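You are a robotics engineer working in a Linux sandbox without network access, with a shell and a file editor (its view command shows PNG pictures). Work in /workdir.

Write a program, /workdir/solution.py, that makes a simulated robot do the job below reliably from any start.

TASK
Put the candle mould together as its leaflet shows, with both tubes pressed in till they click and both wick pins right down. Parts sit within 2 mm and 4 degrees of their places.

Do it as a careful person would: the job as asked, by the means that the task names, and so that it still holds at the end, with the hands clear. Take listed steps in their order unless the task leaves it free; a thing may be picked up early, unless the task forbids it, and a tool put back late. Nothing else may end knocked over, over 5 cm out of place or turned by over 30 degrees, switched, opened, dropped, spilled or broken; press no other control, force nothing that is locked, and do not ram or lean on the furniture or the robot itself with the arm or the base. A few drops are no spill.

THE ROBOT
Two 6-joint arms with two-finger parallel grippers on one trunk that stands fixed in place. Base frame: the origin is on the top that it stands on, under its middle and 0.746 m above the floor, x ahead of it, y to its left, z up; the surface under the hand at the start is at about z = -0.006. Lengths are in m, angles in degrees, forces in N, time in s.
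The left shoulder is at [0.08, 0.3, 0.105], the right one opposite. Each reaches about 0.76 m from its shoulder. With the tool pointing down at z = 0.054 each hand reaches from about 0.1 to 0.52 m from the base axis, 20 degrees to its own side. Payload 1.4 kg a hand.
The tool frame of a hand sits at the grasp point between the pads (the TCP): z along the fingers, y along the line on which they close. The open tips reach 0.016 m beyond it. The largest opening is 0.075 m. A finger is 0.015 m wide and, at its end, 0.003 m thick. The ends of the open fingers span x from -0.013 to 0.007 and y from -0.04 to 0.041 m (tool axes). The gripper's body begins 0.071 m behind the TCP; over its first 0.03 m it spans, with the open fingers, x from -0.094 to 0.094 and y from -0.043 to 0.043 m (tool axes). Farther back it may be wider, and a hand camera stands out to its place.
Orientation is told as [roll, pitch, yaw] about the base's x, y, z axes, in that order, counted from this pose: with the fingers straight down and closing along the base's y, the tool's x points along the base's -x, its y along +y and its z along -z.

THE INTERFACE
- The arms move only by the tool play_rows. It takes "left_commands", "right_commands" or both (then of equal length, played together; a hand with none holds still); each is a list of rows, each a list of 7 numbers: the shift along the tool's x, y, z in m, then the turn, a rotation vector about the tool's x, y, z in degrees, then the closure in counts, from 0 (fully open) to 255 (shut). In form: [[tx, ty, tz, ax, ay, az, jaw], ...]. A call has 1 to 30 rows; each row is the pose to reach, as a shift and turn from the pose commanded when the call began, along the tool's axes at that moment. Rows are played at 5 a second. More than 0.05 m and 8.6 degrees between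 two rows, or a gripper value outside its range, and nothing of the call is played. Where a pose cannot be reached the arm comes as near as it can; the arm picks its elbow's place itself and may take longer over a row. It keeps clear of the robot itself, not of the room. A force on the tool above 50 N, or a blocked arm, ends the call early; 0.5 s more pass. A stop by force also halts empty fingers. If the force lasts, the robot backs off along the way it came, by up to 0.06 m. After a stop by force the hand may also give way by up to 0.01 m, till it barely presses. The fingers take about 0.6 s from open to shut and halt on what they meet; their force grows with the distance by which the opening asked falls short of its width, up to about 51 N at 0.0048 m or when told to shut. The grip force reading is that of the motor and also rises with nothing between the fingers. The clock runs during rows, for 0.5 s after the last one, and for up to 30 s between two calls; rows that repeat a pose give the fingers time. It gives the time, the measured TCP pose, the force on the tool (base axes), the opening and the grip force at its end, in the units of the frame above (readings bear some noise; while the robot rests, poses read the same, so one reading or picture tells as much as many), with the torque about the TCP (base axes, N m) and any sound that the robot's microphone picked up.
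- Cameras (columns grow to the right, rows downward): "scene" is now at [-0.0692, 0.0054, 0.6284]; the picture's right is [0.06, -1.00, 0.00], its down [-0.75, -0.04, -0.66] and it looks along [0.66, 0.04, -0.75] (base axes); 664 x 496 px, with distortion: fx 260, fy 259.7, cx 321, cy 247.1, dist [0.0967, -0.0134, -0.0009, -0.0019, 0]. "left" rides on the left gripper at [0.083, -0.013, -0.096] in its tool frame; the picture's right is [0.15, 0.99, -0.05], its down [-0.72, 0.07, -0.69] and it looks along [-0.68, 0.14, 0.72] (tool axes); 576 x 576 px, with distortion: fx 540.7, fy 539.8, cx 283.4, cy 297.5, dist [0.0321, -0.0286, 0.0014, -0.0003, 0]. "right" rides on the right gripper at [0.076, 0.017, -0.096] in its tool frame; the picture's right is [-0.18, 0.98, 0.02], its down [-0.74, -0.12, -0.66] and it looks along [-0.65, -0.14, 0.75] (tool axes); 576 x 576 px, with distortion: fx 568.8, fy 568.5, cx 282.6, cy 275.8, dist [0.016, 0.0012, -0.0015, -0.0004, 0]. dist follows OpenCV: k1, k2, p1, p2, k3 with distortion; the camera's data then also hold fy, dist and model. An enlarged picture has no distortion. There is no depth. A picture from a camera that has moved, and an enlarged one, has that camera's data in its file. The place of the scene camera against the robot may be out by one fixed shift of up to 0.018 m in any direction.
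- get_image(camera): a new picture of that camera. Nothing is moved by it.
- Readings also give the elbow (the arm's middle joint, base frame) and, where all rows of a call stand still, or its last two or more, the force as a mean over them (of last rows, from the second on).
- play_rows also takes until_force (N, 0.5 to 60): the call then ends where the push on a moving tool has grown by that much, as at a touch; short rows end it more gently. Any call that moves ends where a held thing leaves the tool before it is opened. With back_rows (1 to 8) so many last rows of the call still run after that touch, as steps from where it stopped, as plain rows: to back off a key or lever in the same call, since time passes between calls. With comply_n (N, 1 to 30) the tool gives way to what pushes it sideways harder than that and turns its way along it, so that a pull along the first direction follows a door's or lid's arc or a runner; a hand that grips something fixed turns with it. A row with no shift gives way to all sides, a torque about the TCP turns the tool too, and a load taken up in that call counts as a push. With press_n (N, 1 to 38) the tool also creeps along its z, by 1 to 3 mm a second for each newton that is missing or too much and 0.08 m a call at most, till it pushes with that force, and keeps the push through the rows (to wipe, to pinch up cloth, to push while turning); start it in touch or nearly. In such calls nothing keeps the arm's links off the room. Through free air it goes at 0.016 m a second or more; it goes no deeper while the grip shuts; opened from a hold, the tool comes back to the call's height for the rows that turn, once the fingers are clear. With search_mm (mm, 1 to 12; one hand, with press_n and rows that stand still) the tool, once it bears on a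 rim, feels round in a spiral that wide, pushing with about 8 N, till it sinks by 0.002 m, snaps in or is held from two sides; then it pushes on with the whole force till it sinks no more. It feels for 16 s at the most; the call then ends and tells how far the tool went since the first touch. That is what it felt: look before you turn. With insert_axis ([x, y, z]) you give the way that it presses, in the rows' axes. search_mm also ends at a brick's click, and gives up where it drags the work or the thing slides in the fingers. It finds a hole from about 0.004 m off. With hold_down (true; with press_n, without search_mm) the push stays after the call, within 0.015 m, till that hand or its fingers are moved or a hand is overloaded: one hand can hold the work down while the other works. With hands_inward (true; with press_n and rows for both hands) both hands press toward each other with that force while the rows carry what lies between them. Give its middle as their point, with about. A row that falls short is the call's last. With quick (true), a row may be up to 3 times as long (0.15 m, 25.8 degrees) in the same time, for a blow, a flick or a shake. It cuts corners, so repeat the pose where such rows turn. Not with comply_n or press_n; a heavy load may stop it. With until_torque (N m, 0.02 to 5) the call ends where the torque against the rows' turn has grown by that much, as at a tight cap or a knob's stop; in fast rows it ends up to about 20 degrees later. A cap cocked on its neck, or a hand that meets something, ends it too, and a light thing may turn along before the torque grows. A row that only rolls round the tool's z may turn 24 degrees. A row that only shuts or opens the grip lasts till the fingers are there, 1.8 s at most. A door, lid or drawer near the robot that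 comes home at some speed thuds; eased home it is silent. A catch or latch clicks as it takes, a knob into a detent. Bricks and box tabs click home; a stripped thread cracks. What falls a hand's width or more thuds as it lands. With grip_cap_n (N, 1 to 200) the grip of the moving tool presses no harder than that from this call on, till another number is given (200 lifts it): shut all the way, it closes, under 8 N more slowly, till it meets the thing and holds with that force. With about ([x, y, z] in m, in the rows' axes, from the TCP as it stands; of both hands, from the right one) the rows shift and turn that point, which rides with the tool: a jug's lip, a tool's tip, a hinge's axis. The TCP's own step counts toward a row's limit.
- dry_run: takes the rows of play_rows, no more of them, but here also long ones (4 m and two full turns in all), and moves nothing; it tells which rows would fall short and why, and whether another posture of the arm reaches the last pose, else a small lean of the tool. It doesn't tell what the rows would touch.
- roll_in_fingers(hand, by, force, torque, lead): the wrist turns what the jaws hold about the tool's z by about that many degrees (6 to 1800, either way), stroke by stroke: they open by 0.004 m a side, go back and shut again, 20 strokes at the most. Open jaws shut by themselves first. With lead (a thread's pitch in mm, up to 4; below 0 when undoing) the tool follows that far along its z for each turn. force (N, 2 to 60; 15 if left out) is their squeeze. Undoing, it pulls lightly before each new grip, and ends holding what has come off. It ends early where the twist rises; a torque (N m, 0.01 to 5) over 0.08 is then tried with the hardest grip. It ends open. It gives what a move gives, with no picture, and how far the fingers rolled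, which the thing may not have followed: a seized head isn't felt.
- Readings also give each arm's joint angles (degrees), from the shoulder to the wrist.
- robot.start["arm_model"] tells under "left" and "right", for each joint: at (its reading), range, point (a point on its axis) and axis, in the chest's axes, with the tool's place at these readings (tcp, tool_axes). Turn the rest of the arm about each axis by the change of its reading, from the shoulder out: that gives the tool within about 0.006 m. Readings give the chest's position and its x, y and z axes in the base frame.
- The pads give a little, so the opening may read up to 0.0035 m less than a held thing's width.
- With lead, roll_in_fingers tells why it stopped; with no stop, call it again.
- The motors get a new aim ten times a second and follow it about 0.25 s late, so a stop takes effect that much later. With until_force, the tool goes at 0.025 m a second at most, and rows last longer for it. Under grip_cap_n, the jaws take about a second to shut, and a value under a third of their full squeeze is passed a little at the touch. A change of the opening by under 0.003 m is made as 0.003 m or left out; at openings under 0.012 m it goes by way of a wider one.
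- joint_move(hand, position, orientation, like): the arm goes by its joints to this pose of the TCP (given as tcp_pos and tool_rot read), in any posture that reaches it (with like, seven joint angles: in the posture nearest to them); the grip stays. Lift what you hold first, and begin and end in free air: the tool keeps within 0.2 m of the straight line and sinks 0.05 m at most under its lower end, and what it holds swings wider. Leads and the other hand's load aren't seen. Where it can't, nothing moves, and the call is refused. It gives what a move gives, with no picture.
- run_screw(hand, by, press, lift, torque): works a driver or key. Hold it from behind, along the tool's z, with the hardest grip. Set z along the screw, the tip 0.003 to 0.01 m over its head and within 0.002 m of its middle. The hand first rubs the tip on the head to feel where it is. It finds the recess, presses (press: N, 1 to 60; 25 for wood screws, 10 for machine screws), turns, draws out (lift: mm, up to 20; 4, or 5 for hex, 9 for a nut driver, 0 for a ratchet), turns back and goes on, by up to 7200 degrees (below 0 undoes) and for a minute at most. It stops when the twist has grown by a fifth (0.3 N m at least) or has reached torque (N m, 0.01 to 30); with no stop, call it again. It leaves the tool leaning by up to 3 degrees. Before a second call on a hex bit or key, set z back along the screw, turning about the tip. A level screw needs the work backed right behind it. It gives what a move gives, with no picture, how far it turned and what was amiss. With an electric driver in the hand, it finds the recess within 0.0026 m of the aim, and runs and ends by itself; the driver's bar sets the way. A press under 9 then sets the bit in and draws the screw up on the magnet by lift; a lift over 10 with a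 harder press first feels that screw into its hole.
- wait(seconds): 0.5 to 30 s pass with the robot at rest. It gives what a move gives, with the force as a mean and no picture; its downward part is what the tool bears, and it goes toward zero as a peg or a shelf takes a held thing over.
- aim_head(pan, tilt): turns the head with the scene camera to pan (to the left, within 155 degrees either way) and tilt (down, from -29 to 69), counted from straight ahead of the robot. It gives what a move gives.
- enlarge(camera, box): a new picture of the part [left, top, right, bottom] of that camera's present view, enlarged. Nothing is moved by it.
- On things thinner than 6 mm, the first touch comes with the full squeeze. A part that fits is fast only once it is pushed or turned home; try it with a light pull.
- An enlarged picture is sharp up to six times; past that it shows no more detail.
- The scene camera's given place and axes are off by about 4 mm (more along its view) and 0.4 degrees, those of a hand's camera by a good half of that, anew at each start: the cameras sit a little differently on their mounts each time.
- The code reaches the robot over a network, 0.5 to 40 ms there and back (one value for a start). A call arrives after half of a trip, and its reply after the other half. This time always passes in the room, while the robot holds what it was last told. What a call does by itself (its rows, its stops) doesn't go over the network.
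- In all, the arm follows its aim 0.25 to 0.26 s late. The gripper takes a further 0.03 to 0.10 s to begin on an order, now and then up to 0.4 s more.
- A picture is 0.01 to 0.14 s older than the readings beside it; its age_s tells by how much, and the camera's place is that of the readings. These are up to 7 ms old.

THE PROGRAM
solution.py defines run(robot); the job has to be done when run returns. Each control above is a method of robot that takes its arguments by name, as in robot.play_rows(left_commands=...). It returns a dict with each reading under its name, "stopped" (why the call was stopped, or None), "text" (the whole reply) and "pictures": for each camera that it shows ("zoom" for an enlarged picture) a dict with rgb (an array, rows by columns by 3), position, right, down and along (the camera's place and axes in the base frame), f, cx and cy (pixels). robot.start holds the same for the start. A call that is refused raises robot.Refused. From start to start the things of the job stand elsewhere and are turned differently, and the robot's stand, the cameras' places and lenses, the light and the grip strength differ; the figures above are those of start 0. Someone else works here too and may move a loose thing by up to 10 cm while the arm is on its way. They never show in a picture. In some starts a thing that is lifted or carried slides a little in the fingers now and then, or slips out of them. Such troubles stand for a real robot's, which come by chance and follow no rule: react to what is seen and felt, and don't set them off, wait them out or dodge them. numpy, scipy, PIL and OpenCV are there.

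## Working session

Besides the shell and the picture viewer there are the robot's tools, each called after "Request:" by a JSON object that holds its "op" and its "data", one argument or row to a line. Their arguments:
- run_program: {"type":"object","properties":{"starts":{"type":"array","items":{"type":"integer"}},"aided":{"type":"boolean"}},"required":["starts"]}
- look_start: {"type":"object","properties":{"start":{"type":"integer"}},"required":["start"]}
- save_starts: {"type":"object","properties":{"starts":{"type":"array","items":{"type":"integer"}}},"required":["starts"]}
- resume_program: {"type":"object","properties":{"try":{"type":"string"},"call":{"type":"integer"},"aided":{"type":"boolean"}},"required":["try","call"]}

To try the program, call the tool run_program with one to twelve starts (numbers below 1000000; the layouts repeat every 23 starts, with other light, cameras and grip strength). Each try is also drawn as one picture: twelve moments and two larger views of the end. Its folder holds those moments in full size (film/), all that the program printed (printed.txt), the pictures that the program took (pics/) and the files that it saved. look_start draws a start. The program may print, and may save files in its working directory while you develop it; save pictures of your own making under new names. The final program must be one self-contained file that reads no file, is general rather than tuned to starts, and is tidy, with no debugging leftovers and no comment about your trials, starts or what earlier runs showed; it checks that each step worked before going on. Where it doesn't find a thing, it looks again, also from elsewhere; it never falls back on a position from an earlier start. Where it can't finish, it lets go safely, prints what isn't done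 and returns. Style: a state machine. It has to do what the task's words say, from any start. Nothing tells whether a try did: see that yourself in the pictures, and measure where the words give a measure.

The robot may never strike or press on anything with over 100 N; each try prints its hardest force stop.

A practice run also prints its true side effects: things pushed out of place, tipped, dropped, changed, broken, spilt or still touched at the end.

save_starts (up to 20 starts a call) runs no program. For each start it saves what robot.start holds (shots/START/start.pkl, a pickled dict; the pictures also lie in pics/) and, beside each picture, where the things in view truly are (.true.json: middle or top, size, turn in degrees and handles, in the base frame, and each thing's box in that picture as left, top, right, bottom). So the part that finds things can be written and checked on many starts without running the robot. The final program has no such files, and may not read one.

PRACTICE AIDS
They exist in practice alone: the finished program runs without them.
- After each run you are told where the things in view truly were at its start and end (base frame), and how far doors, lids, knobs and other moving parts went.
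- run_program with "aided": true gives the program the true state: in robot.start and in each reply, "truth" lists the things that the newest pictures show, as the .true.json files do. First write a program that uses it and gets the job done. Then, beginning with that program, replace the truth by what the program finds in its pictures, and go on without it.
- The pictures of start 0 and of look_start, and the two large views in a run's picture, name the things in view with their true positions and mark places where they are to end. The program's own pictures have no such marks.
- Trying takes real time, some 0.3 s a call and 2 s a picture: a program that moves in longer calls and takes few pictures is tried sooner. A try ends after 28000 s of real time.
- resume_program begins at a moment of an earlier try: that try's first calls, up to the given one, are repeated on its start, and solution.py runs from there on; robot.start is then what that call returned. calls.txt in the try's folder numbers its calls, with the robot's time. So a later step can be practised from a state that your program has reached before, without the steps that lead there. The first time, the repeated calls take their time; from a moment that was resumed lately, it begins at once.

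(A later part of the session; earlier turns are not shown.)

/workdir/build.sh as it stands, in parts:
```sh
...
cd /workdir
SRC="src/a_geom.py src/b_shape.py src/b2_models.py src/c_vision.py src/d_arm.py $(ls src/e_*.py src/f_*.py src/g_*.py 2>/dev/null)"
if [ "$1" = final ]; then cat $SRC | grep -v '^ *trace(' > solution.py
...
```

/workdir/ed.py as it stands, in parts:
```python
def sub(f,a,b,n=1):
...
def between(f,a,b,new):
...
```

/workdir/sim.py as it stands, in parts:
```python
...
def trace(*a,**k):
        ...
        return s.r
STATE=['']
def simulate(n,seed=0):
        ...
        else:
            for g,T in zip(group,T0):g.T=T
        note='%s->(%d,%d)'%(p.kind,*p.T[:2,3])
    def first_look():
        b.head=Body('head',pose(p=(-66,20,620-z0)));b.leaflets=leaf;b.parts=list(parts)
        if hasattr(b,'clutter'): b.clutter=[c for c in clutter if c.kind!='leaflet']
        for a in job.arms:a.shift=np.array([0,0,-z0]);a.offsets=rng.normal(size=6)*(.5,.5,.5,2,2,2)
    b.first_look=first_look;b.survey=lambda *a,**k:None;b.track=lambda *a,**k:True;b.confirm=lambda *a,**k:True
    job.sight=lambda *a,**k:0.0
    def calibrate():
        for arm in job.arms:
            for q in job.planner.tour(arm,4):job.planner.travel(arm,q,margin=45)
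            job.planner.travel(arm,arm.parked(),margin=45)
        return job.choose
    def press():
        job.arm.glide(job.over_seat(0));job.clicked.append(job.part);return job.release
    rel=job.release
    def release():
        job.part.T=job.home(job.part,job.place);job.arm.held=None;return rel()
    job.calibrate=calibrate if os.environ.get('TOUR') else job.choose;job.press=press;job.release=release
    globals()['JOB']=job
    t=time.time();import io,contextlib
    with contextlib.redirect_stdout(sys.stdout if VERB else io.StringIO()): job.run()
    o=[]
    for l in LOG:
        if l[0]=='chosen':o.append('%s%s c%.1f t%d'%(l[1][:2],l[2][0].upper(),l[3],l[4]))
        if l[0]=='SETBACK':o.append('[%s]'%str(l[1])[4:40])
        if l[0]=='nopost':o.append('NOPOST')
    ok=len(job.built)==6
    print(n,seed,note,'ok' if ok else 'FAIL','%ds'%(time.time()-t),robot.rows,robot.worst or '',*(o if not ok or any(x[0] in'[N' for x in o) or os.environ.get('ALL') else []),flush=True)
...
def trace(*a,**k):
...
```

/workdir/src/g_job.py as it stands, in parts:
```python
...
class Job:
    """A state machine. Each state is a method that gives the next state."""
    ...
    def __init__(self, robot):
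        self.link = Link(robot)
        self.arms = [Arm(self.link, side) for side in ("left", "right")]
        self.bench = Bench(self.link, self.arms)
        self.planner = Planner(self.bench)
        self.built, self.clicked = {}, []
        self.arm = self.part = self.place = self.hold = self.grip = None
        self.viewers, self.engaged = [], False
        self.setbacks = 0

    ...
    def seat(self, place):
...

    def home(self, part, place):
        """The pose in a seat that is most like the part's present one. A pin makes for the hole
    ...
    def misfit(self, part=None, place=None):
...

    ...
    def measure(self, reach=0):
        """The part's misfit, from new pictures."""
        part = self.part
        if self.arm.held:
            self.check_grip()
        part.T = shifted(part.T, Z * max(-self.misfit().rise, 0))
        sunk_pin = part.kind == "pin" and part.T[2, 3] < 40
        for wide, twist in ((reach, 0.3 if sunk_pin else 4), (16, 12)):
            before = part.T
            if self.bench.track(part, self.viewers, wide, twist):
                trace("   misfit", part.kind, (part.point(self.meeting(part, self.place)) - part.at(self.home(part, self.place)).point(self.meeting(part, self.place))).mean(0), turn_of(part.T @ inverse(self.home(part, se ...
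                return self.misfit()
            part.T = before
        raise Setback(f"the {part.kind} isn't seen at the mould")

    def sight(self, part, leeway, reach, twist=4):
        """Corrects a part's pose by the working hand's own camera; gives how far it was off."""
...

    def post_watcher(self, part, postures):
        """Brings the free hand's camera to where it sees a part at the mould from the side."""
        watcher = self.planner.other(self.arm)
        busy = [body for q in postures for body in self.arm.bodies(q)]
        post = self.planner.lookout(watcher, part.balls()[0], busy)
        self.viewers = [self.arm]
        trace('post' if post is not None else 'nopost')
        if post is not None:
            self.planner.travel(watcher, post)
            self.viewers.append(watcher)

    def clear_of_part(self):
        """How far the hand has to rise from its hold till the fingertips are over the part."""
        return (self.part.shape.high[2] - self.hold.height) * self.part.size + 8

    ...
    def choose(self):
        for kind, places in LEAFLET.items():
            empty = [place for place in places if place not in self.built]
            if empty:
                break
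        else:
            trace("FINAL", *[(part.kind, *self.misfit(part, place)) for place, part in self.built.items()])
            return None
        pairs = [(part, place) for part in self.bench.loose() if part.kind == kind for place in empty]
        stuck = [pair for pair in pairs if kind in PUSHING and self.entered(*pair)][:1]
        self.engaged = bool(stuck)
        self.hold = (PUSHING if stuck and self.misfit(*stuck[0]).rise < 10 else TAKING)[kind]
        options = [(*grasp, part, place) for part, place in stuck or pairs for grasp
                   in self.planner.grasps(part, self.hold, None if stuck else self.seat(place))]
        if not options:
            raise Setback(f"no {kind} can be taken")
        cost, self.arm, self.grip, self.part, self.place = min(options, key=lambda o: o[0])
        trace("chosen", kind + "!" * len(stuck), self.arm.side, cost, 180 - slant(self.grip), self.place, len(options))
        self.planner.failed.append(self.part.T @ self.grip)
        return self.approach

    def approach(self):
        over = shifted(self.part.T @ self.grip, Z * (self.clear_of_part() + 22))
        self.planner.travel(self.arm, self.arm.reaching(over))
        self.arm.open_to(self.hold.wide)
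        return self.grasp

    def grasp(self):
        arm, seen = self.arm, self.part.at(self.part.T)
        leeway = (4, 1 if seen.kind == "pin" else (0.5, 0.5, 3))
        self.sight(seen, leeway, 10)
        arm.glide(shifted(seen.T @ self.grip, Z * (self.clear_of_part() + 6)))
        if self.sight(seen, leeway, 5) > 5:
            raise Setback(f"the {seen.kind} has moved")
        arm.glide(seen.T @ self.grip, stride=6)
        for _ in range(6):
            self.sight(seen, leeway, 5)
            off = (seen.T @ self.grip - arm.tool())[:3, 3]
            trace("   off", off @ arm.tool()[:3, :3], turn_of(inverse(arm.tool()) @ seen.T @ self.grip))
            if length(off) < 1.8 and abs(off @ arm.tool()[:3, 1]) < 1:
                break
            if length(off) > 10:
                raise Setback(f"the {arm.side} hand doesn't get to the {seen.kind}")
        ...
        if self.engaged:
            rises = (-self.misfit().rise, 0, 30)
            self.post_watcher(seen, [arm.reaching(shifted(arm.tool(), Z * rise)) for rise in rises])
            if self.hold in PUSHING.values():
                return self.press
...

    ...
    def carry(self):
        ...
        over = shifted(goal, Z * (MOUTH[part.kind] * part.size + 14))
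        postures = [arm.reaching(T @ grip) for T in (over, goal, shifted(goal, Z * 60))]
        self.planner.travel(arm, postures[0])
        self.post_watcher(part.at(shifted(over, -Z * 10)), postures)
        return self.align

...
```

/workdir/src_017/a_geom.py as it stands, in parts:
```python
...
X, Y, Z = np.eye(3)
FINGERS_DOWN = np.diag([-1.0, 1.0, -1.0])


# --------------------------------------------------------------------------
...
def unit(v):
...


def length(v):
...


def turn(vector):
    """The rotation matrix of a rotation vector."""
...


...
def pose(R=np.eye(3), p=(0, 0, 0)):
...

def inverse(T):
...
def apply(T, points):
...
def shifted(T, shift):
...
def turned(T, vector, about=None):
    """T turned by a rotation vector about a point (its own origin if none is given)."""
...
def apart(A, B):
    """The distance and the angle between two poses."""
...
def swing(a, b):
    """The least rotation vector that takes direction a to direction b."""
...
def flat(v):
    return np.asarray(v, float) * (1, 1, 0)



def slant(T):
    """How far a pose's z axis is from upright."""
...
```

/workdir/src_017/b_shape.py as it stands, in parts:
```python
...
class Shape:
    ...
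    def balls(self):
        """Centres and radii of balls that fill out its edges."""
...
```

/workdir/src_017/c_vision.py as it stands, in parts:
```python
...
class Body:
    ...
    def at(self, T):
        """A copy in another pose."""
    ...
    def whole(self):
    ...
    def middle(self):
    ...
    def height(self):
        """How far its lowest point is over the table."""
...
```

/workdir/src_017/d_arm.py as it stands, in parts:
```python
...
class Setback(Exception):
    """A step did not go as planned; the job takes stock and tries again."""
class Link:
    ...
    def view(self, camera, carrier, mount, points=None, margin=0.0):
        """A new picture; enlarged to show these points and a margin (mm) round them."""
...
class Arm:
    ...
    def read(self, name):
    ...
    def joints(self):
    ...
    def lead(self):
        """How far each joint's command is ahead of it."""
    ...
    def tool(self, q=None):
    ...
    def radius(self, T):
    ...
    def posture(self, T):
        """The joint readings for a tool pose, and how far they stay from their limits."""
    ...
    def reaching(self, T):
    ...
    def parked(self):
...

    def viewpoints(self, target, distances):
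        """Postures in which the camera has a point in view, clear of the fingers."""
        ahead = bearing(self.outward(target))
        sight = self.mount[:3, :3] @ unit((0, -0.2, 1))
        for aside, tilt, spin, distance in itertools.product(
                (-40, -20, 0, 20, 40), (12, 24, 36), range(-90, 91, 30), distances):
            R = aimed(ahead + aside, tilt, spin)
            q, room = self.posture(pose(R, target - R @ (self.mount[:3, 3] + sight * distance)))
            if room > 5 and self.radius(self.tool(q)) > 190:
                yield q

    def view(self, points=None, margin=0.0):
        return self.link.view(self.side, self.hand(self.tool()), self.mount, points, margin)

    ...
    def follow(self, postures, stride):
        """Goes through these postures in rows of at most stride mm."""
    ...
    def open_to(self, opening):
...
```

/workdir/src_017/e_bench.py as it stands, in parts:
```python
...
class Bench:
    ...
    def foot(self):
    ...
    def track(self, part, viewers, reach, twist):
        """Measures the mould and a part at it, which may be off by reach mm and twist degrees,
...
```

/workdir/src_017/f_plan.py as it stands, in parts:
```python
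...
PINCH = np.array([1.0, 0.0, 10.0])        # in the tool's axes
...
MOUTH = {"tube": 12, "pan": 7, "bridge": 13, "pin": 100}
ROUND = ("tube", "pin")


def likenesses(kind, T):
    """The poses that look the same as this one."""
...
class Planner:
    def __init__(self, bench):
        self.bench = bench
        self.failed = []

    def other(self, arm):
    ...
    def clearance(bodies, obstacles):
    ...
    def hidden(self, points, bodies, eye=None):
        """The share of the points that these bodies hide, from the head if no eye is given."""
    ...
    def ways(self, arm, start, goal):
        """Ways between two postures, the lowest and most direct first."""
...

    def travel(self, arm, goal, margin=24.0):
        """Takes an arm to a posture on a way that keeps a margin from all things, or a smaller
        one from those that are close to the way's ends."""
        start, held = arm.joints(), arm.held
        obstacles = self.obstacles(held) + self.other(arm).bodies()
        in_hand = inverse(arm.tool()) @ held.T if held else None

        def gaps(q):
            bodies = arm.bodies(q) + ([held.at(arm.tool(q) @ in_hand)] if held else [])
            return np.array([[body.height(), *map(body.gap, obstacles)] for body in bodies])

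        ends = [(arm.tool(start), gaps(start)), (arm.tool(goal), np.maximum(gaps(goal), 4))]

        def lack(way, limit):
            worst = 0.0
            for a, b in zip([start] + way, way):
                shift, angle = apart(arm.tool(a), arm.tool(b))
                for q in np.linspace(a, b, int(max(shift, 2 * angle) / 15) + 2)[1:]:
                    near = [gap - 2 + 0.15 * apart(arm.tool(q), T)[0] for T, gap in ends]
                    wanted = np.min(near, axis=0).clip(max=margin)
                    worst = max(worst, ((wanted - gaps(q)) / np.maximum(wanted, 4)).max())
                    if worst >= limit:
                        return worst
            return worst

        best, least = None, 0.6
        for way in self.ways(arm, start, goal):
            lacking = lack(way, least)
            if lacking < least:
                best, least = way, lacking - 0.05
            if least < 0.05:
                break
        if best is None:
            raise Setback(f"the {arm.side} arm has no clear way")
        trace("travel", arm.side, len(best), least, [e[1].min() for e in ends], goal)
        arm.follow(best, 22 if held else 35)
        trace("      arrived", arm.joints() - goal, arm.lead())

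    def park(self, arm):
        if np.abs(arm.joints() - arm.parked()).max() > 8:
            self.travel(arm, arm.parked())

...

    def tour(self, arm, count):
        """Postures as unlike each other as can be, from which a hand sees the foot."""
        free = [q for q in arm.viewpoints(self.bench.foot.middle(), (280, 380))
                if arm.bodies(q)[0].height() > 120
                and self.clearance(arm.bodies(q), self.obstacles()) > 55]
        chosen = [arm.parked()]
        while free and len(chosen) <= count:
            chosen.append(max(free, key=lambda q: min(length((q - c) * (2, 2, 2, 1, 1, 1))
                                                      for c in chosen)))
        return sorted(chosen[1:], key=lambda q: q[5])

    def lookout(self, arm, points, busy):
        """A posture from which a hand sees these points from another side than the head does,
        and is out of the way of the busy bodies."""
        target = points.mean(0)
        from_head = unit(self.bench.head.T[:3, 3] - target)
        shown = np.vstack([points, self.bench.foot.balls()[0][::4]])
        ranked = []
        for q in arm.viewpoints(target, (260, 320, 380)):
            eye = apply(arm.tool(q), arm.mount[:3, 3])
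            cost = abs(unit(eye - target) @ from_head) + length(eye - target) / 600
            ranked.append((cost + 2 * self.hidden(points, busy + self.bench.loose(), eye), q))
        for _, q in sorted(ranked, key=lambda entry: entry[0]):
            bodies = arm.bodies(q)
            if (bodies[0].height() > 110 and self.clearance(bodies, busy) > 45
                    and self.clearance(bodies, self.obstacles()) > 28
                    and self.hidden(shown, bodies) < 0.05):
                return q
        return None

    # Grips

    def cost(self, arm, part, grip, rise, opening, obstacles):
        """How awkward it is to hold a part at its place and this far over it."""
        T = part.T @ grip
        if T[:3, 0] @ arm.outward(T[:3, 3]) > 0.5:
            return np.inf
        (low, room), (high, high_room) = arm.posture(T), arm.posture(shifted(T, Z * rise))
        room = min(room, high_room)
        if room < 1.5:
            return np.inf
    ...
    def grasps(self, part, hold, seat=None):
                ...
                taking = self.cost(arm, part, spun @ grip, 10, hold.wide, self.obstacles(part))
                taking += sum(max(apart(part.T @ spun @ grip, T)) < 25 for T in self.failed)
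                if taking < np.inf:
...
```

View /workdir/v/a.jpg

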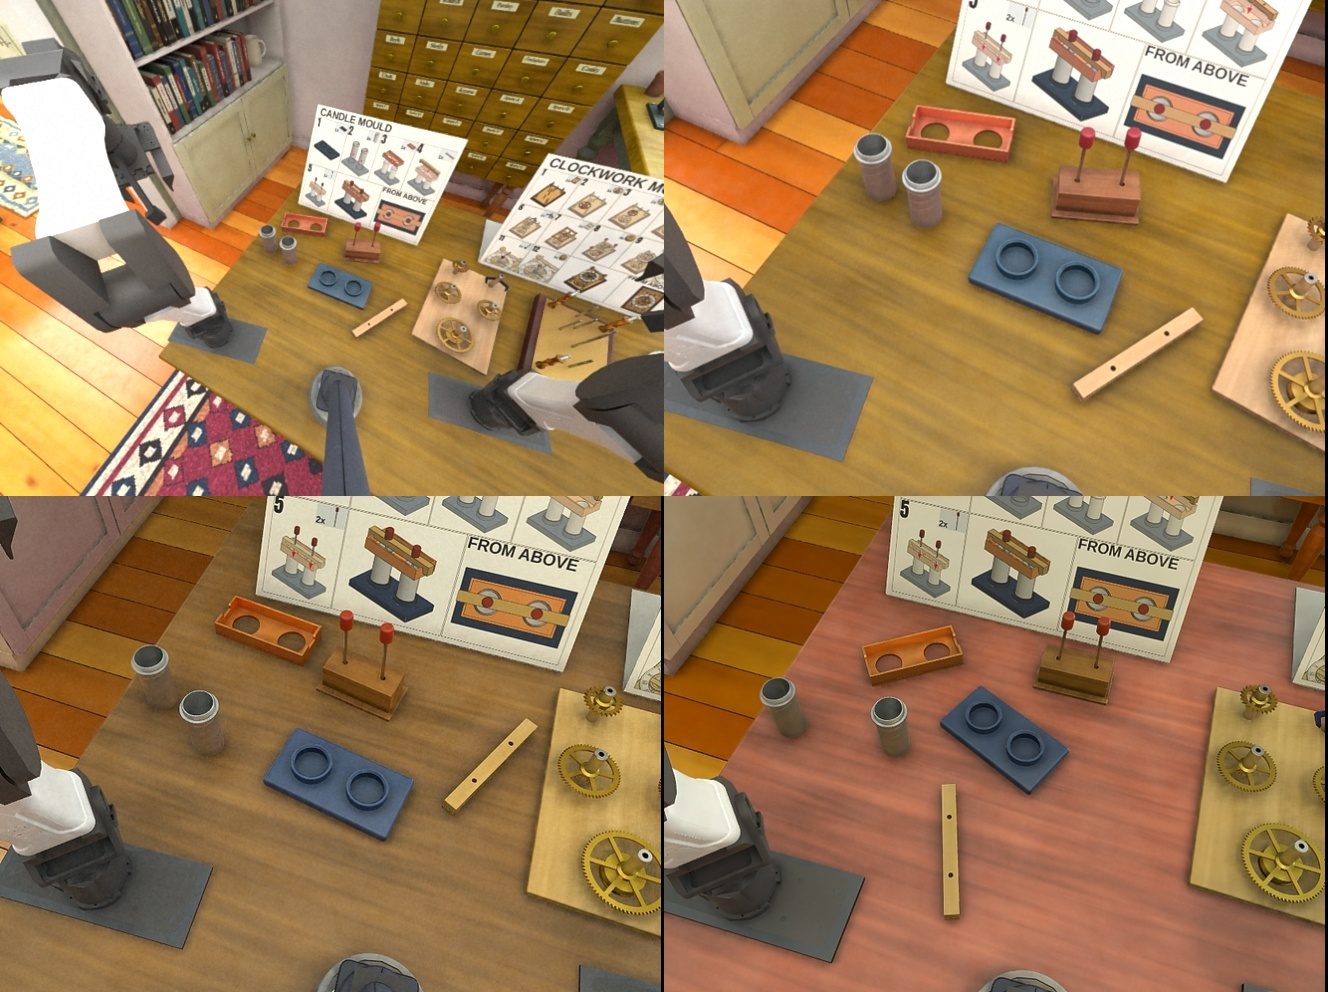

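```bash
cd /workdir && python3 - <<'E'
from ed import *
sub('a_geom.py',"FINGERS_DOWN = np.diag([-1.0, 1.0, -1.0])\n","FINGERS_DOWN = np.diag([-1.0, 1.0, -1.0])\nLOOKING_AHEAD = np.column_stack([-Y, -Z, X])\n")
sub('a_geom.py',"(1, 1, 0)\n\n\n\n","(1, 1, 0)\n\n\n")
between('d_arm.py',"    def viewpoints(","    def view(self, points=None",'''    def viewpoints(self, target, distances):
        """Tool poses in which the camera has a point in view, clear of the fingers."""
        lens = self.mount @ pose(turn(swing(Z, (0, -0.2, 1))))
        for azimuth, dip, distance, roll in itertools.product(
                range(0, 360, 15), (8, 22, 36), distances, range(-50, 51, 25)):
            R = turn(Z * azimuth) @ turn(Y * dip) @ LOOKING_AHEAD @ turn(Z * roll)
            T = pose(R, target - R[:, 2] * distance) @ inverse(lens)
            if T[2, 3] > 100 and 190 < self.radius(T) < 540 and self.radius(T @ lens) > 115:
                yield T

''')
between('f_plan.py',"    def travel(","    def park(",'''    def travel(self, arm, goal, margin=24.0):
        """Takes an arm to a posture on a way that keeps its headroom over the table and a margin
        from all things; less of either only as far as the way's ends call for it."""
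        start, held = arm.joints(), arm.held
        obstacles = self.obstacles(held) + self.other(arm).bodies()
        in_hand = inverse(arm.tool()) @ held.T if held else None
        margins, slopes = np.transpose([(HEADROOM, 0.7)] + [(margin, 0.15)] * len(obstacles))

        def gaps(q):
            bodies = arm.bodies(q) + ([held.at(arm.tool(q) @ in_hand)] if held else [])
            return np.array([[body.height(), *map(body.gap, obstacles)] for body in bodies])

        ends = [(arm.tool(start), gaps(start)), (arm.tool(goal), np.maximum(gaps(goal), 4))]

        def lack(way, limit):
            worst = 0.0
            for a, b in zip([start] + way, way):
                shift, angle = apart(arm.tool(a), arm.tool(b))
                for q in np.linspace(a, b, int(max(shift, 2 * angle) / 15) + 2)[1:]:
                    near = [gap - 2 + slopes * apart(arm.tool(q), T)[0] for T, gap in ends]
                    wanted = np.min(near, axis=0).clip(max=margins)
                    worst = max(worst, ((wanted - gaps(q)) / np.maximum(wanted, 4)).max())
                    if worst >= limit:
                        return worst
            return worst

        best, least = None, 0.6
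        for way in self.ways(arm, start, goal):
            lacking = lack(way, least)
            if lacking < least:
                best, least = way, lacking - 0.05
            if least < 0.05:
                break
        if best is None:
            raise Setback(f"the {arm.side} arm has no clear way")
        trace("travel", arm.side, len(best), least, [e[1].min() for e in ends], goal)
        arm.follow(best, 22 if held else 35)
        trace("      arrived", arm.joints() - goal, arm.lead())

''')
between('f_plan.py',"    def tour(","    # Grips",'''    def tour(self, arm, count):
        """Postures as unlike each other as can be, from which a hand sees the foot."""
        poses = arm.viewpoints(self.bench.foot.middle(), (280, 380))
        free = [q for q, room in (arm.posture(T) for T in poses if slant(T) > 138)
                if room > 5 and arm.bodies(q)[0].height() > 120
                and self.clearance(arm.bodies(q), self.obstacles()) > 55]
        chosen = [arm.parked()]
        while free and len(chosen) <= count:
            chosen.append(max(free, key=lambda q: min(length((q - c) * (2, 2, 2, 1, 1, 1))
                                                      for c in chosen)))
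        return sorted(chosen[1:], key=lambda q: q[5])

    def lookout(self, arm, points, busy):
        """A posture from which a hand sees these points from another side than the head does,
        and is out of the way of the busy bodies."""
        target, screens = points.mean(0), busy + self.obstacles()
        from_head = unit(flat(self.bench.head.T[:3, 3] - target))

        @functools.lru_cache(maxsize=None)
        def seeing(*eye):
            return (abs(unit(flat(eye - target)) @ from_head) + length(eye - target) / 400
                    + 3 * self.hidden(points, screens, eye))

        ranked = [(seeing(*apply(T, arm.mount[:3, 3]).round()) - slant(T) / 150 + self.tries(T, 70), T)
                  for T in arm.viewpoints(target, (220, 280, 350, 430))]
        best, least = None, np.inf
        for cost, T in sorted(ranked, key=lambda entry: entry[0]):
            if cost >= least:
                break
            q, room = arm.posture(T)
            bodies = arm.bodies(q)
            if (room > 5 and min(body.height() for body in bodies) > HEADROOM + 15
                    and self.clearance(bodies, busy) > 38
                    and self.clearance(bodies, self.obstacles()) > 28):
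                cost += 4 * self.hidden(np.vstack([points, self.bench.foot.balls()[0]]), bodies)
                if cost < least:
                    best, least = q, cost
        if best is None:
            raise Setback(f"the {arm.side} hand has no place to look from")
        self.tried.append(arm.tool(best))
        trace("post", least, abs(unit(flat(apply(arm.tool(best), arm.mount[:3, 3]) - target)) @ from_head), length(apply(arm.tool(best), arm.mount[:3, 3]) - target), 180 - slant(arm.tool(best)), self.hidden(points, busy, apply(arm.tool(best), arm.mount[:3, 3])), self.hidden(points, arm.bodies(best)), self.hidden(points, busy))
        return best

''')
sub('f_plan.py',"        self.failed = []\n","        self.tried = []         # the tool poses that were chosen for the part in work\n")
sub('f_plan.py',"    # Ways\n",'''    def tries(self, T, within):
        return sum(max(apart(T, other)) < within for other in self.tried)

    # Ways
''')
sub('f_plan.py',"sum(max(apart(part.T @ spun @ grip, T)) < 25 for T in self.failed)","self.tries(part.T @ spun @ grip, 25)")
sub('f_plan.py','ROUND = ("tube", "pin")\n','ROUND = ("tube", "pin")\nHEADROOM = 72.0                           # on the way, for whatever else lies on the table\n')
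sub('g_job.py',"planner.failed","planner.tried",0)
between('g_job.py',"    def post_watcher(","    def clear_of_part(",'''    def post_watcher(self):
        """Brings the free hand's camera to where it sees the part meet its seat."""
        arm, part, watcher = self.arm, self.part, self.planner.other(self.arm)
        rise = self.misfit().rise
        poses = [shifted(arm.tool(), Z * lift) for lift in (-rise, 0, 60 - rise)]
        busy = [body for T in poses for body in arm.bodies(arm.reaching(T), arm.WIDEST)]
        mouth = self.home(part, self.place)[:3, 3] + Z * MOUTH[part.kind] * part.size
        points = np.vstack([body.balls()[0] for body in self.bench.foot.whole() + [part]])
        nearest = np.argsort(np.linalg.norm(points - mouth, axis=1))[:180:2]
        self.planner.travel(watcher, self.planner.lookout(watcher, points[nearest], busy))

''')
sub('g_job.py','''            rises = (-self.misfit().rise, 0, 30)
            self.post_watcher(seen, [arm.reaching(shifted(arm.tool(), Z * rise)) for rise in rises])
''',"            self.post_watcher()\n")
sub('g_job.py','''        postures = [arm.reaching(T @ grip) for T in (over, goal, shifted(goal, Z * 60))]
        self.planner.travel(arm, postures[0])
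        self.post_watcher(part.at(shifted(over, -Z * 10)), postures)
''','''        self.planner.travel(arm, arm.reaching(over @ grip))
        self.post_watcher()
''')
sub('g_job.py','''        self.planner.travel(self.arm, self.arm.reaching(over))
        self.arm.open_to(self.hold.wide)
''','''        self.arm.open_to(self.hold.wide)
        self.planner.travel(self.arm, self.arm.reaching(over))
''')
sub('g_job.py',"self.bench.track(part, self.viewers, wide, twist)","self.bench.track(part, wide, twist)")
sub('g_job.py',"        self.viewers, self.engaged = [], False\n","        self.engaged = False\n")
s=open('sim.py').read()
s=s.replace("if l[0]=='nopost':o.append('NOPOST')","if l[0]=='post':o.append('(%.1f %d %d h%.1f/%.1f/%.1f)'%l[2:])")
s=s.replace("    job.sight=lambda *a,**k:0.0\n","""    def sight(part,*a,**k):
        if part is job.arm.held and not hasattr(part,'slid'):
            part.slid=1;T=job.arm.tool();part.T=turned(part.T,T[:3,1]*rng.normal()*(2.5 if part.kind=='pin' else 1.5),apply(T,PINCH))
        return 0.0
    job.sight=sight
""")
open('sim.py','w').write(s)
E
export OMP_NUM_THREADS=1 OPENBLAS_NUM_THREADS=1; time ALL=1 timeout 570 python3 sim.py 0 22 2>&1 | sed 's/0\././g' | cut -c1-300
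```

```text
0 0  ok 22s 1350 {'clock back plate': (-19, 'survey:tube')} tuL c1.4 t0 (.2 430 75 h.0/.0/.1) tuL c2.2 t0 (.0 430 81 h.0/.0/.0) paL c3.9 t0 (.1 430 81 h.4/.0/.5) brL c4.3 t0 (.1 430 81 h.3/.0/.6) piL c4.8 t26 (.3 349 82 h.0/.0/1.0) piL c4.8 t26 (.2 350 82 h.0/.0/.9)
1 0  FAIL 47s 2025  tuL c1.5 t0 (.3 430 72 h.0/.0/.1) tuL c1.7 t0 (.6 430 76 h.1/.0/.0) paL c4.0 t0 (.0 430 79 h.9/.0/1.0) brL c4.2 t0 (.7 350 76 h.2/.0/1.0) piL c4.8 t26 (.1 350 82 h.0/.0/.4) piR c4.9 t32 [left hand has no place to look from] [left hand has no place to look from] [left hand has no 
3 0  ok 22s 1342 {'clock back plate': (11, 'carry:tube')} tuL c1.4 t0 (.2 430 77 h.1/.0/.0) tuL c1.7 t0 (.0 430 72 h.0/.0/.1) paL c2.9 t0 (.6 350 71 h.9/.0/.4) brL c4.4 t8 (.2 350 77 h.1/.0/.8) piL c5.0 t26 (.0 350 77 h.0/.0/.9) piL c5.0 t26 (.2 280 71 h.0/.0/.9)
2 0  FAIL 52s 1883 {'clock back plate': (-2, 'carry:tube'), 'minute wheel': (10, 'grasp:bridge')} tuL c1.5 t0 (.5 430 77 h.1/.0/.0) tuL c1.8 t0 [right hand has no place to look from] (.2 430 71 h.0/.0/.1) paL c3.6 t0 [right hand has no place to look from] (.7 350 77 h.5/.0/.9) brL c4.4 t8 (.7 350 77
4 0  FAIL 16s 1046 {'clock back plate': (15, 'carry:tube')} tuL c1.5 t0 (.4 430 74 h.1/.0/.0) tuL c2.0 t8 (.0 430 69 h.0/.0/.1) paL c3.5 t8 (.2 350 75 h.1/.0/.5) brL c3.9 t8 (.1 350 78 h.0/.0/.6) piL c4.8 t26 [pin can't be brought to its seat as ] [pin can't be brought to its seat as ] [pin can't be
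5 0  FAIL 12s 895  tuL c1.4 t0 [right hand has no place to look from] [right hand has no place to look from] [right hand has no place to look from] [right hand has no place to look from] [right hand has no place to look from] [right hand has no place to look from] [right hand has no place to look fr
6 0  FAIL 12s 788  tuL c1.4 t0 [right hand has no place to look from] [right hand has no place to look from] [right hand has no place to look from] [right hand has no place to look from] [right hand has no place to look from] [right hand has no place to look from] [right hand has no place to look fr
7 0  ok 21s 1276  tuL c1.5 t0 (.3 430 69 h.0/.0/.0) tuL c2.0 t0 (.6 430 74 h.0/.0/.1) paL c2.7 t0 (.4 350 74 h.7/.0/.4) brL c4.4 t0 (.1 350 76 h.6/.0/.3) piL c4.4 t26 (.2 350 76 h.0/.0/.4) piL c4.3 t26 (.0 350 79 h.0/.0/.6)
8 0  FAIL 16s 1152 {'leaflet': (3, 'carry:tube')} tuL c1.8 t0 (.3 430 77 h.0/.0/.2) tuL c1.8 t0 [right hand has no place to look from] [right hand has no place to look from] [right hand has no place to look from] [right hand has no place to look from] [right hand has no place to look from] [right ha
9 0  ok 21s 1340  tuL c1.5 t0 (.1 430 79 h.0/.0/.1) tuL c2.1 t0 (.5 430 73 h.0/.0/.1) paL c3.2 t0 (.1 350 84 h.2/.0/.7) brL c4.0 t0 (.1 430 79 h.3/.0/.5) piL c4.5 t26 (.4 349 81 h.0/.0/.8) piL c4.7 t26 (.3 350 81 h.0/.0/.9)
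10 0  ok 20s 1341  tuL c1.5 t0 (.2 430 80 h.1/.0/.1) tuL c2.0 t0 (.7 430 74 h.1/.0/.2) paL c3.3 t0 (.1 430 80 h.5/.0/.8) brL c3.5 t0 (.1 430 80 h.4/.0/.9) piL c4.8 t26 (.2 280 74 h.0/.0/.9) piL c5.3 t26 (.1 280 82 h.0/.0/.4)
12 0  FAIL 17s 1206  tuL c1.6 t0 (.2 430 73 h.0/.0/.1) tuL c2.2 t8 [right hand has no place to look from] [right hand has no place to look from] [right hand has no place to look from] [right hand has no place to look from] [right hand has no place to look from] [right hand has no place to look from]
11 0  ok 20s 1348  tuL c1.5 t0 (.5 430 74 h.1/.0/.0) tuL c1.7 t0 (.2 430 70 h.0/.0/.1) paL c3.3 t0 (.2 430 76 h.4/.0/.8) brL c4.2 t0 (.4 350 79 h.2/.0/.9) piL c5.0 t32 (.0 430 76 h.2/.0/.2) piL c5.0 t32 (.2 350 76 h.2/.0/.5)
14 0  FAIL 17s 1102  tuL c1.5 t0 (.4 430 73 h.0/.0/.0) tuL c2.1 t8 [right hand has no place to look from] [right hand has no place to look from] [right hand has no place to look from] [right hand has no place to look from] [right hand has no place to look from] [right hand has no place to look from]
13 0  FAIL 43s 1407  tuL c1.6 t0 (.6 430 79 h.1/.0/.1) tuL c1.8 t0 (.3 430 76 h.0/.0/.3) paL c3.4 t0 [right hand has no place to look from] (.2 430 76 h.6/.0/.9) brL c4.1 t0 [right hand has no place to look from] [right hand has no place to look from] [right hand has no place to look from] [right ha
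16 0  ok 21s 1312  tuL c1.5 t0 (.6 430 69 h.1/.0/.1) tuL c1.5 t0 (.1 430 74 h.0/.0/.1) paL c2.9 t0 (.0 350 78 h.3/.0/.5) brL c3.8 t0 (.5 350 69 h.7/.0/.5) piL c4.6 t26 (.1 280 78 h.0/.0/.9) piL c4.6 t26 (.3 280 69 h.0/.0/.9)
15 0  FAIL 51s 2057 {'clock back plate': (-28, 'carry:tube')} tuL c1.5 t0 (.7 430 75 h.1/.0/.0) tuL c1.8 t0 (.0 430 81 h.0/.0/.1) paL c3.5 t0 (.6 350 75 h.6/.0/.8) brL c4.7 t0 (.6 350 75 h.6/.0/.8) piR c4.5 t26 (.0 350 73 h.0/.0/1.0) piR c4.8 t32 [left hand has no place to look from] [left hand has 
17 0  FAIL 14s 1010  tuL c1.4 t0 (.7 430 77 h.1/.0/.0) tuL c2.0 t0 [right hand has no place to look from] [right hand has no place to look from] [right hand has no place to look from] [right hand has no place to look from] [right hand has no place to look from] [right hand has no place to look from]
19 0  FAIL 13s 746  tuL c1.5 t0 [right hand has no place to look from] [right hand has no place to look from] [right hand has no place to look from] [right hand has no place to look from] [right hand has no place to look from] [right hand has no place to look from] [right hand has no place to look f
18 0  FAIL 47s 2116  tuL c1.4 t0 (.4 430 75 h.1/.0/.0) tuL c1.7 t0 (.3 430 72 h.0/.0/.1) paL c3.6 t0 (.1 349 81 h.4/.0/.9) brL c4.4 t0 (.3 430 81 h.2/.0/.9) piL c4.9 t26 (.2 350 80 h.4/.0/.1) piR c4.8 t32 [left hand has no place to look from] [left hand has no place to look from] [left hand has no p
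20 0  ok 26s 1318 {'clock back plate': (4, 'survey:tube')} tuL c1.6 t0 (.6 430 78 h.1/.0/.1) tuL c2.1 t8 (.3 430 73 h.0/.0/.2) paL c3.5 t0 (.1 430 80 h.6/.0/.6) brR c5.0 t16 (.8 350 78 h.7/.0/.7) piR c4.9 t32 (.2 350 80 h.0/.0/.9) piL c4.9 t26 (.6 350 78 h.4/.0/.9)
21 0  FAIL 16s 1063  tuL c1.5 t0 (.2 430 74 h.0/.0/.1) tuL c1.8 t0 [right hand has no place to look from] [right hand has no place to look from] [right hand has no place to look from] [right hand has no place to look from] [right hand has no place to look from] [right hand has no place to look from]
22 0  FAIL 16s 1082  tuL c1.6 t0 (.7 429 81 h.1/.0/.1) tuL c1.9 t8 [right hand has no place to look from] [right hand has no place to look from] [right hand has no place to look from] [right hand has no place to look from] [right hand has no place to look from] [right hand has no place to look from]
real	4m48.674s
user	9m30.597s
sys	0m0.305s
```

```bash
cd /workdir && python3 - <<'E'
from ed import *
sub('a_geom.py',"LOOKING_AHEAD = np.column_stack([-Y, -Z, X])","LOOKING_AHEAD = np.column_stack([Y, Z, X])      # of a hand's camera, which hangs upside down")
sub('d_arm.py',"(8, 22, 36)","(10, 23, 36, 49)")
s=open('sim.py').read()
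s=s.replace("if l[0]=='SETBACK':o.append('[%s]'%str(l[1])[4:40])","if l[0]=='SETBACK':\n            x='[%s]'%str(l[1])[4:30];o.append('[]' if x in o else x)")
s=s.replace("STATE=['']","STATE=[''];Job.PATIENCE=3")
open('sim.py','w').write(s)
E
export OMP_NUM_THREADS=1 OPENBLAS_NUM_THREADS=1; time ALL=1 timeout 570 python3 sim.py 0 22 2>&1 | sed 's/0\././g; s/ c[0-9.]* t/ /g' | cut -c1-300
```

```text
0 0  ok 27s 1411  tuL 0 (.1 430 27 h.0/.0/.1) tuL 0 (.0 349 36 h.0/.0/.0) paL 0 (.1 349 49 h.0/.0/.5) brL 0 (.1 349 49 h.0/.0/.6) piL 26 (.0 279 49 h.0/.0/1.0) piL 26 (.0 349 38 h.0/.0/.9)
1 0  FAIL 42s 1566  tuL 0 (.1 349 36 h.0/.0/.1) tuL 0 (.1 349 40 h.0/.0/.0) paL 0 (.0 350 51 h.3/.0/1.0) brL 0 (.3 349 51 h.0/.0/1.0) piL 26 (.1 349 36 h.0/.0/.4) piR 32 [left hand has no place to ] [] [] []
2 0  FAIL 40s 1292 {'minute wheel': (10, 'grasp:bridge'), 'clock back plate': (3, 'survey:pin')} tuL 0 (.1 349 39 h.0/.0/.0) tuL 0 (.1 430 27 h.0/.0/.2) paL 0 (.2 350 51 h.0/.0/1.0) brL 8 (.2 349 47 h.0/.0/1.0) piR 26 [left hand has no place to ] [] [] []
3 0  ok 26s 1420  tuL 0 (.1 429 32 h.0/.0/.0) tuL 0 (.0 349 41 h.0/.0/.1) paL 0 (.1 349 54 h.0/.0/.4) brL 8 (.1 349 44 h.0/.0/.8) piL 26 (.0 349 41 h.0/.0/.9) piL 26 (.2 349 41 h.0/.0/.9)
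4 0  FAIL 19s 1032  tuL 0 (.2 349 30 h.0/.0/.0) tuL 8 (.0 350 30 h.0/.0/.1) paL 8 (.1 350 55 h.0/.0/.5) brL 8 (.1 349 30 h.0/.0/.6) piL 26 [pin can't be brought to it] [] [] []
5 0  FAIL 26s 1319 {'clock back plate': (6, 'survey:pin')} tuL 0 (.0 350 36 h.0/.0/.1) tuL 0 (.1 349 41 h.0/.0/.1) paL 0 (.1 350 53 h.0/.0/1.0) brL 0 (.3 350 48 h.0/.0/1.0) piR 26 (.0 349 43 h.0/.0/.8) piR 26 [pin can't be brought to it] [] [] []
7 0  ok 25s 1368  tuL 0 (.0 349 42 h.0/.0/.0) tuL 0 (.1 429 29 h.0/.0/.1) paL 0 (.2 350 54 h.3/.0/.4) brL 0 (.1 349 42 h.2/.0/.3) piL 26 (.1 349 41 h.0/.0/.4) piL 26 (.0 349 42 h.0/.0/.6)
6 0  FAIL 44s 1590  tuL 0 (.2 349 47 h.0/.0/.2) tuL 0 (.2 349 35 h.0/.0/.0) paL 0 (.0 349 54 h.0/.0/.7) brL 0 (.0 349 54 h.0/.0/.9) piR 26 (.1 280 53 h.0/.0/1.0) piR 32 [left hand has no place to ] [] [] []
8 0  ok 28s 1390  tuL 0 (.2 349 39 h.0/.0/.2) tuL 0 (.1 430 27 h.0/.0/.2) paL 0 (.1 350 48 h.0/.0/.7) brL 8 (.1 350 48 h.0/.0/.9) piR 26 (.0 279 50 h.0/.0/1.0) piR 32 (.2 279 37 h.0/.0/.9)
9 0  ok 26s 1381  tuL 0 (.1 350 37 h.0/.0/.1) tuL 0 (.5 350 37 h.0/.0/.1) paL 0 (.2 349 48 h.1/.0/.7) brL 0 (.1 349 48 h.0/.0/.5) piL 26 (.1 349 35 h.0/.0/.8) piL 26 (.0 349 44 h.0/.0/.9)
10 0  ok 24s 1402  tuL 0 (.0 349 41 h.0/.0/.1) tuL 0 (.1 349 41 h.0/.0/.2) paL 0 (.1 349 51 h.0/.0/.8) brL 0 (.1 349 51 h.0/.0/.9) piL 26 (.0 349 41 h.0/.0/.9) piL 26 (.1 279 51 h.0/.0/.4)
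11 0  ok 25s 1422  tuL 0 (.0 349 42 h.0/.0/.0) tuL 0 (.1 350 42 h.0/.0/.1) paL 0 (.2 349 54 h.0/.0/.8) brL 0 (.2 350 49 h.0/.0/.9) piL 32 (.0 279 54 h.0/.0/.2) piL 32 (.1 350 37 h.3/.0/.5)
12 0  ok 28s 1382  tuL 0 (.1 350 42 h.0/.0/.1) tuL 8 (.1 349 42 h.0/.0/.1) paL 0 (.0 350 52 h.0/.0/.7) brL 8 (.0 349 39 h.0/.0/.9) piR 26 (.1 280 49 h.0/.0/.9) piL 26 (.1 279 52 h.1/.0/.8)
13 0  FAIL 40s 1295 {'clock back plate': (11, 'survey:pin')} tuL 0 (.1 430 25 h.0/.0/.1) tuL 0 (.2 430 25 h.0/.0/.3) paL 0 (.0 349 47 h.1/.0/.9) brL 0 (.0 349 47 h.0/.0/.9) piR 32 [left hand has no place to ] [] [] []
14 0  ok 28s 1337  tuL 0 (.1 349 34 h.0/.0/.0) tuL 8 (.1 349 35 h.0/.0/.1) paL 8 (.1 350 48 h.0/.0/.7) brR 16 (.0 280 55 h.0/.0/.9) piR 26 (.1 280 53 h.0/.0/1.0) piR 32 (.1 279 53 h.0/.0/1.0)
15 0  ok 27s 1390  tuL 0 (.0 429 29 h.0/.0/.0) tuL 0 (.0 430 32 h.0/.0/.1) paL 0 (.2 349 45 h.0/.0/.8) brL 0 (.1 349 45 h.0/.0/.8) piR 26 (.0 279 49 h.0/.0/1.0) piR 32 (.1 279 37 h.0/.0/1.0)
16 0  ok 25s 1408  tuL 0 (.1 349 47 h.0/.0/.1) tuL 0 (.1 350 42 h.0/.0/.1) paL 0 (.0 350 54 h.0/.0/.5) brL 0 (.0 350 54 h.0/.0/.5) piL 26 (.1 349 35 h.0/.0/.9) piL 26 (.1 349 35 h.0/.0/.9)
17 0  ok 27s 1379  tuL 0 (.0 429 28 h.0/.0/.0) tuL 0 (.1 349 32 h.0/.0/.1) paL 0 (.2 349 45 h.2/.0/1.0) brR 16 [right arm has no clear way] brL 0 (.4 350 51 h.0/.0/1.0) piR 26 (.1 280 46 h.0/.0/.7) piL 26 (.0 349 32 h.0/.0/.2)
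18 0  ok 24s 1401  tuL 0 (.2 349 38 h.0/.0/.0) tuL 0 (.0 430 39 h.0/.0/.1) paL 0 (.1 349 52 h.0/.0/.9) brL 0 (.1 349 52 h.0/.0/.9) piL 26 (.2 279 52 h.1/.0/.1) piR 32 (.0 280 53 h.0/.0/.6)
19 0  ok 27s 1425  tuL 0 (.2 349 39 h.0/.0/.1) tuL 0 (.0 430 27 h.0/.0/.1) paL 0 (.1 350 48 h.0/.0/1.0) brL 8 (.1 349 39 h.0/.0/1.0) piR 32 (.0 349 38 h.0/.0/1.0) piL 26 (.1 349 39 h.0/.0/.4)
20 0  ok 27s 1366  tuL 0 (.1 430 25 h.0/.0/.1) tuL 8 (.0 349 38 h.0/.0/.2) paL 0 (.1 349 51 h.0/.0/.6) brR 16 (.1 349 38 h.0/.0/.7) piR 32 (.0 279 45 h.0/.0/.9) piL 26 (.1 279 49 h.2/.0/.9)
22 0  FAIL 22s 1291  tuL 0 (.0 429 22 h.0/.0/.1) tuL 8 (.0 349 33 h.0/.0/.1) paL 8 (.1 280 56 h.0/.0/.6) brL 8 (.1 349 35 h.0/.0/.7) piL 32 (.0 279 47 h.0/.0/.3) piL 26 [pin can't be brought to it] [] [] []
21 0  ok 29s 1410 {'minute wheel': (14, 'grasp:bridge')} tuL 0 (.1 349 42 h.0/.0/.1) tuL 0 (.1 430 30 h.0/.0/.2) paL 8 (.0 349 51 h.0/.0/.9) brL 0 (.0 350 51 h.0/.0/.6) piL 26 (.1 350 30 h.0/.0/1.0) piL 26 (.1 349 30 h.0/.0/.9)
real	5m37.196s
user	11m4.898s
sys	0m0.490s
```

```bash
cd /workdir && python3 - <<'E'
import glob,re
for d in sorted(glob.glob('runs/017*'),key=lambda d:int(d.split('start')[1])):
    L=open(d+'/trace.txt').read().split('\n');o=[]
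    for l in L:
        w=l.split()
        if len(w)<3:continue
        if w[2]=='chosen':k=w[3][:2]+w[4][0].upper()+w[6][:-3]
        if w[2]=='track':last=l.split('[')[2].split(']')[0]
        if w[2]=='==' and w[3]=='enter' and k[:2]!='tu':o.append('%s[%s]'%(k,last))
    print(d[9:],*o[:6])
E
cat > t_post.py <<'E'
exec(open('sim.py').read().split("if __name__=='__main__':\n    from mul")[0])
old=Planner.lookout
def lookout(self,arm,points,busy):
    try: return old(self,arm,points,busy)
    except Setback:
        target=points.mean(0);c=[];n=0
        for T in arm.viewpoints(target,(180,220,280,350,430)):
            q,room=arm.posture(T);n+=1
            if room>5:b=arm.bodies(q);c.append((min(x.height() for x in b),self.clearance(b,busy),self.clearance(b,self.obstacles()),length(apply(T,arm.mount[:3,3])-target)))
        c=np.array(c);print(arm.side,target,arm.radius(pose(p=target)),n,len(c),(c[:,:3]>(87,38,28)).sum(0),c[np.argsort(-np.minimum(c[:,1],c[:,2]+10))[:3]].round(),file=sys.stderr);raise
Planner.lookout=lookout
oldc=Job.carry
def carry(self):
    try:return oldc(self)
    except Setback as s:
        if 'brought' in str(s):
            arm,part=self.arm,self.part;grip=inverse(part.T)@arm.tool();o=[]
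            for T in likenesses(part.kind,self.seat(self.place)):
                (q,a),(_,b)=arm.posture(T@grip),arm.posture(shifted(T@grip,Z*(100*part.size+14)))
                if min(a,b)>-15:o.append((round(a),round(b),round(self.planner.clearance(arm.bodies(q,28),self.planner.obstacles(part)))))
            print('brought',180-slant(grip),o,file=sys.stderr)
        raise
Job.carry=carry
Job.PATIENCE=0
for n in map(int,sys.argv[1:]):simulate(n)
E
export OMP_NUM_THREADS=1 OPENBLAS_NUM_THREADS=1; (python3 t_post.py 1 2 6 13 > /tmp/a.txt 2>&1 &  python3 t_post.py 4 5 22 > /tmp/b.txt 2>&1; wait); cat /tmp/a.txt /tmp/b.txt | grep -v ' c1\.' | cut -c1-250
```

```text
start1 paL0[199 448 441] brL0[255 154 218] piL26[167 158 158] piR32[151 145]
start2 paL0[253 424] brL0[227 152] piR26[150 140] piR32[142]
start3 paL0[315 549 296] brL0[240 171 268] piL26[173 170] piL26[144 159 167]
start4 paL8[350 455 401] brL8[275 141 291] piL32[155] piL32[155] piL32[157] piL32[162]
start5 paL8[218 531 408] brR8[250 170 280] piR26[151 157] piR26[158 162]
start6 paL0[267 512 304] brL0[240 158 282] piL26[132 162] piR32[137 157]
start7 paL0[286 463 273] brL0[213 143 283] piL26[156 142 152] piL26[147 131 162]
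start8 paL8[283 481 458]
start9 paL0[323 437 332]
start10 paL0[271 424] brL0[232 121] piL26[149 161] piL26[158 111]
start11 paL0[267 563 356] brL0[237 176 210] piL26[174 172] piL32[171 163]
start17 paL0[240 423 437] brL0[223 164 198] piR32[149 107] piR38[136] piR38[136] piR38[136]
left [255.08  84.79 107.76] 290.32569540022365 2043 251 [251   0  15] [[124.  15.   8. 220.]
 [104.  13.  45. 220.]
 [176.  10.   2. 280.]]
left [225.97  45.9  104.98] 303.33472442183427 2066 264 [256   2   7] [[147.  28.  17. 280.]
 [ 81.  17.  14. 220.]
 [116.  61.   7. 280.]]
left [258.54 122.49  95.15] 266.3121060031529 1958 196 [190   0  13] [[114.  30.  46. 220.]
 [112.  24.  46. 220.]
 [ 84.  19.  21. 180.]]
left [233.86  75.21 103.26] 284.4544553655952 2007 274 [266   2  11] [[153.  26.  15. 280.]
 [117.  14.   8. 220.]
 [ 84.  13.   5. 220.]]
brought 21.198381255709222 [(26, -6, 4), (21, -12, 5), (22, -11, 4), (27, -5, 5), (30, -1, 5), (31, 1, 4), (31, 1, 4), (29, -2, 4)]
brought 23.06818713707119 []
brought 21.709955848313143 [(29, -4, 4), (25, -8, 4), (22, -12, 6), (27, -6, 5), (29, -3, 4), (30, -2, 4)]
```

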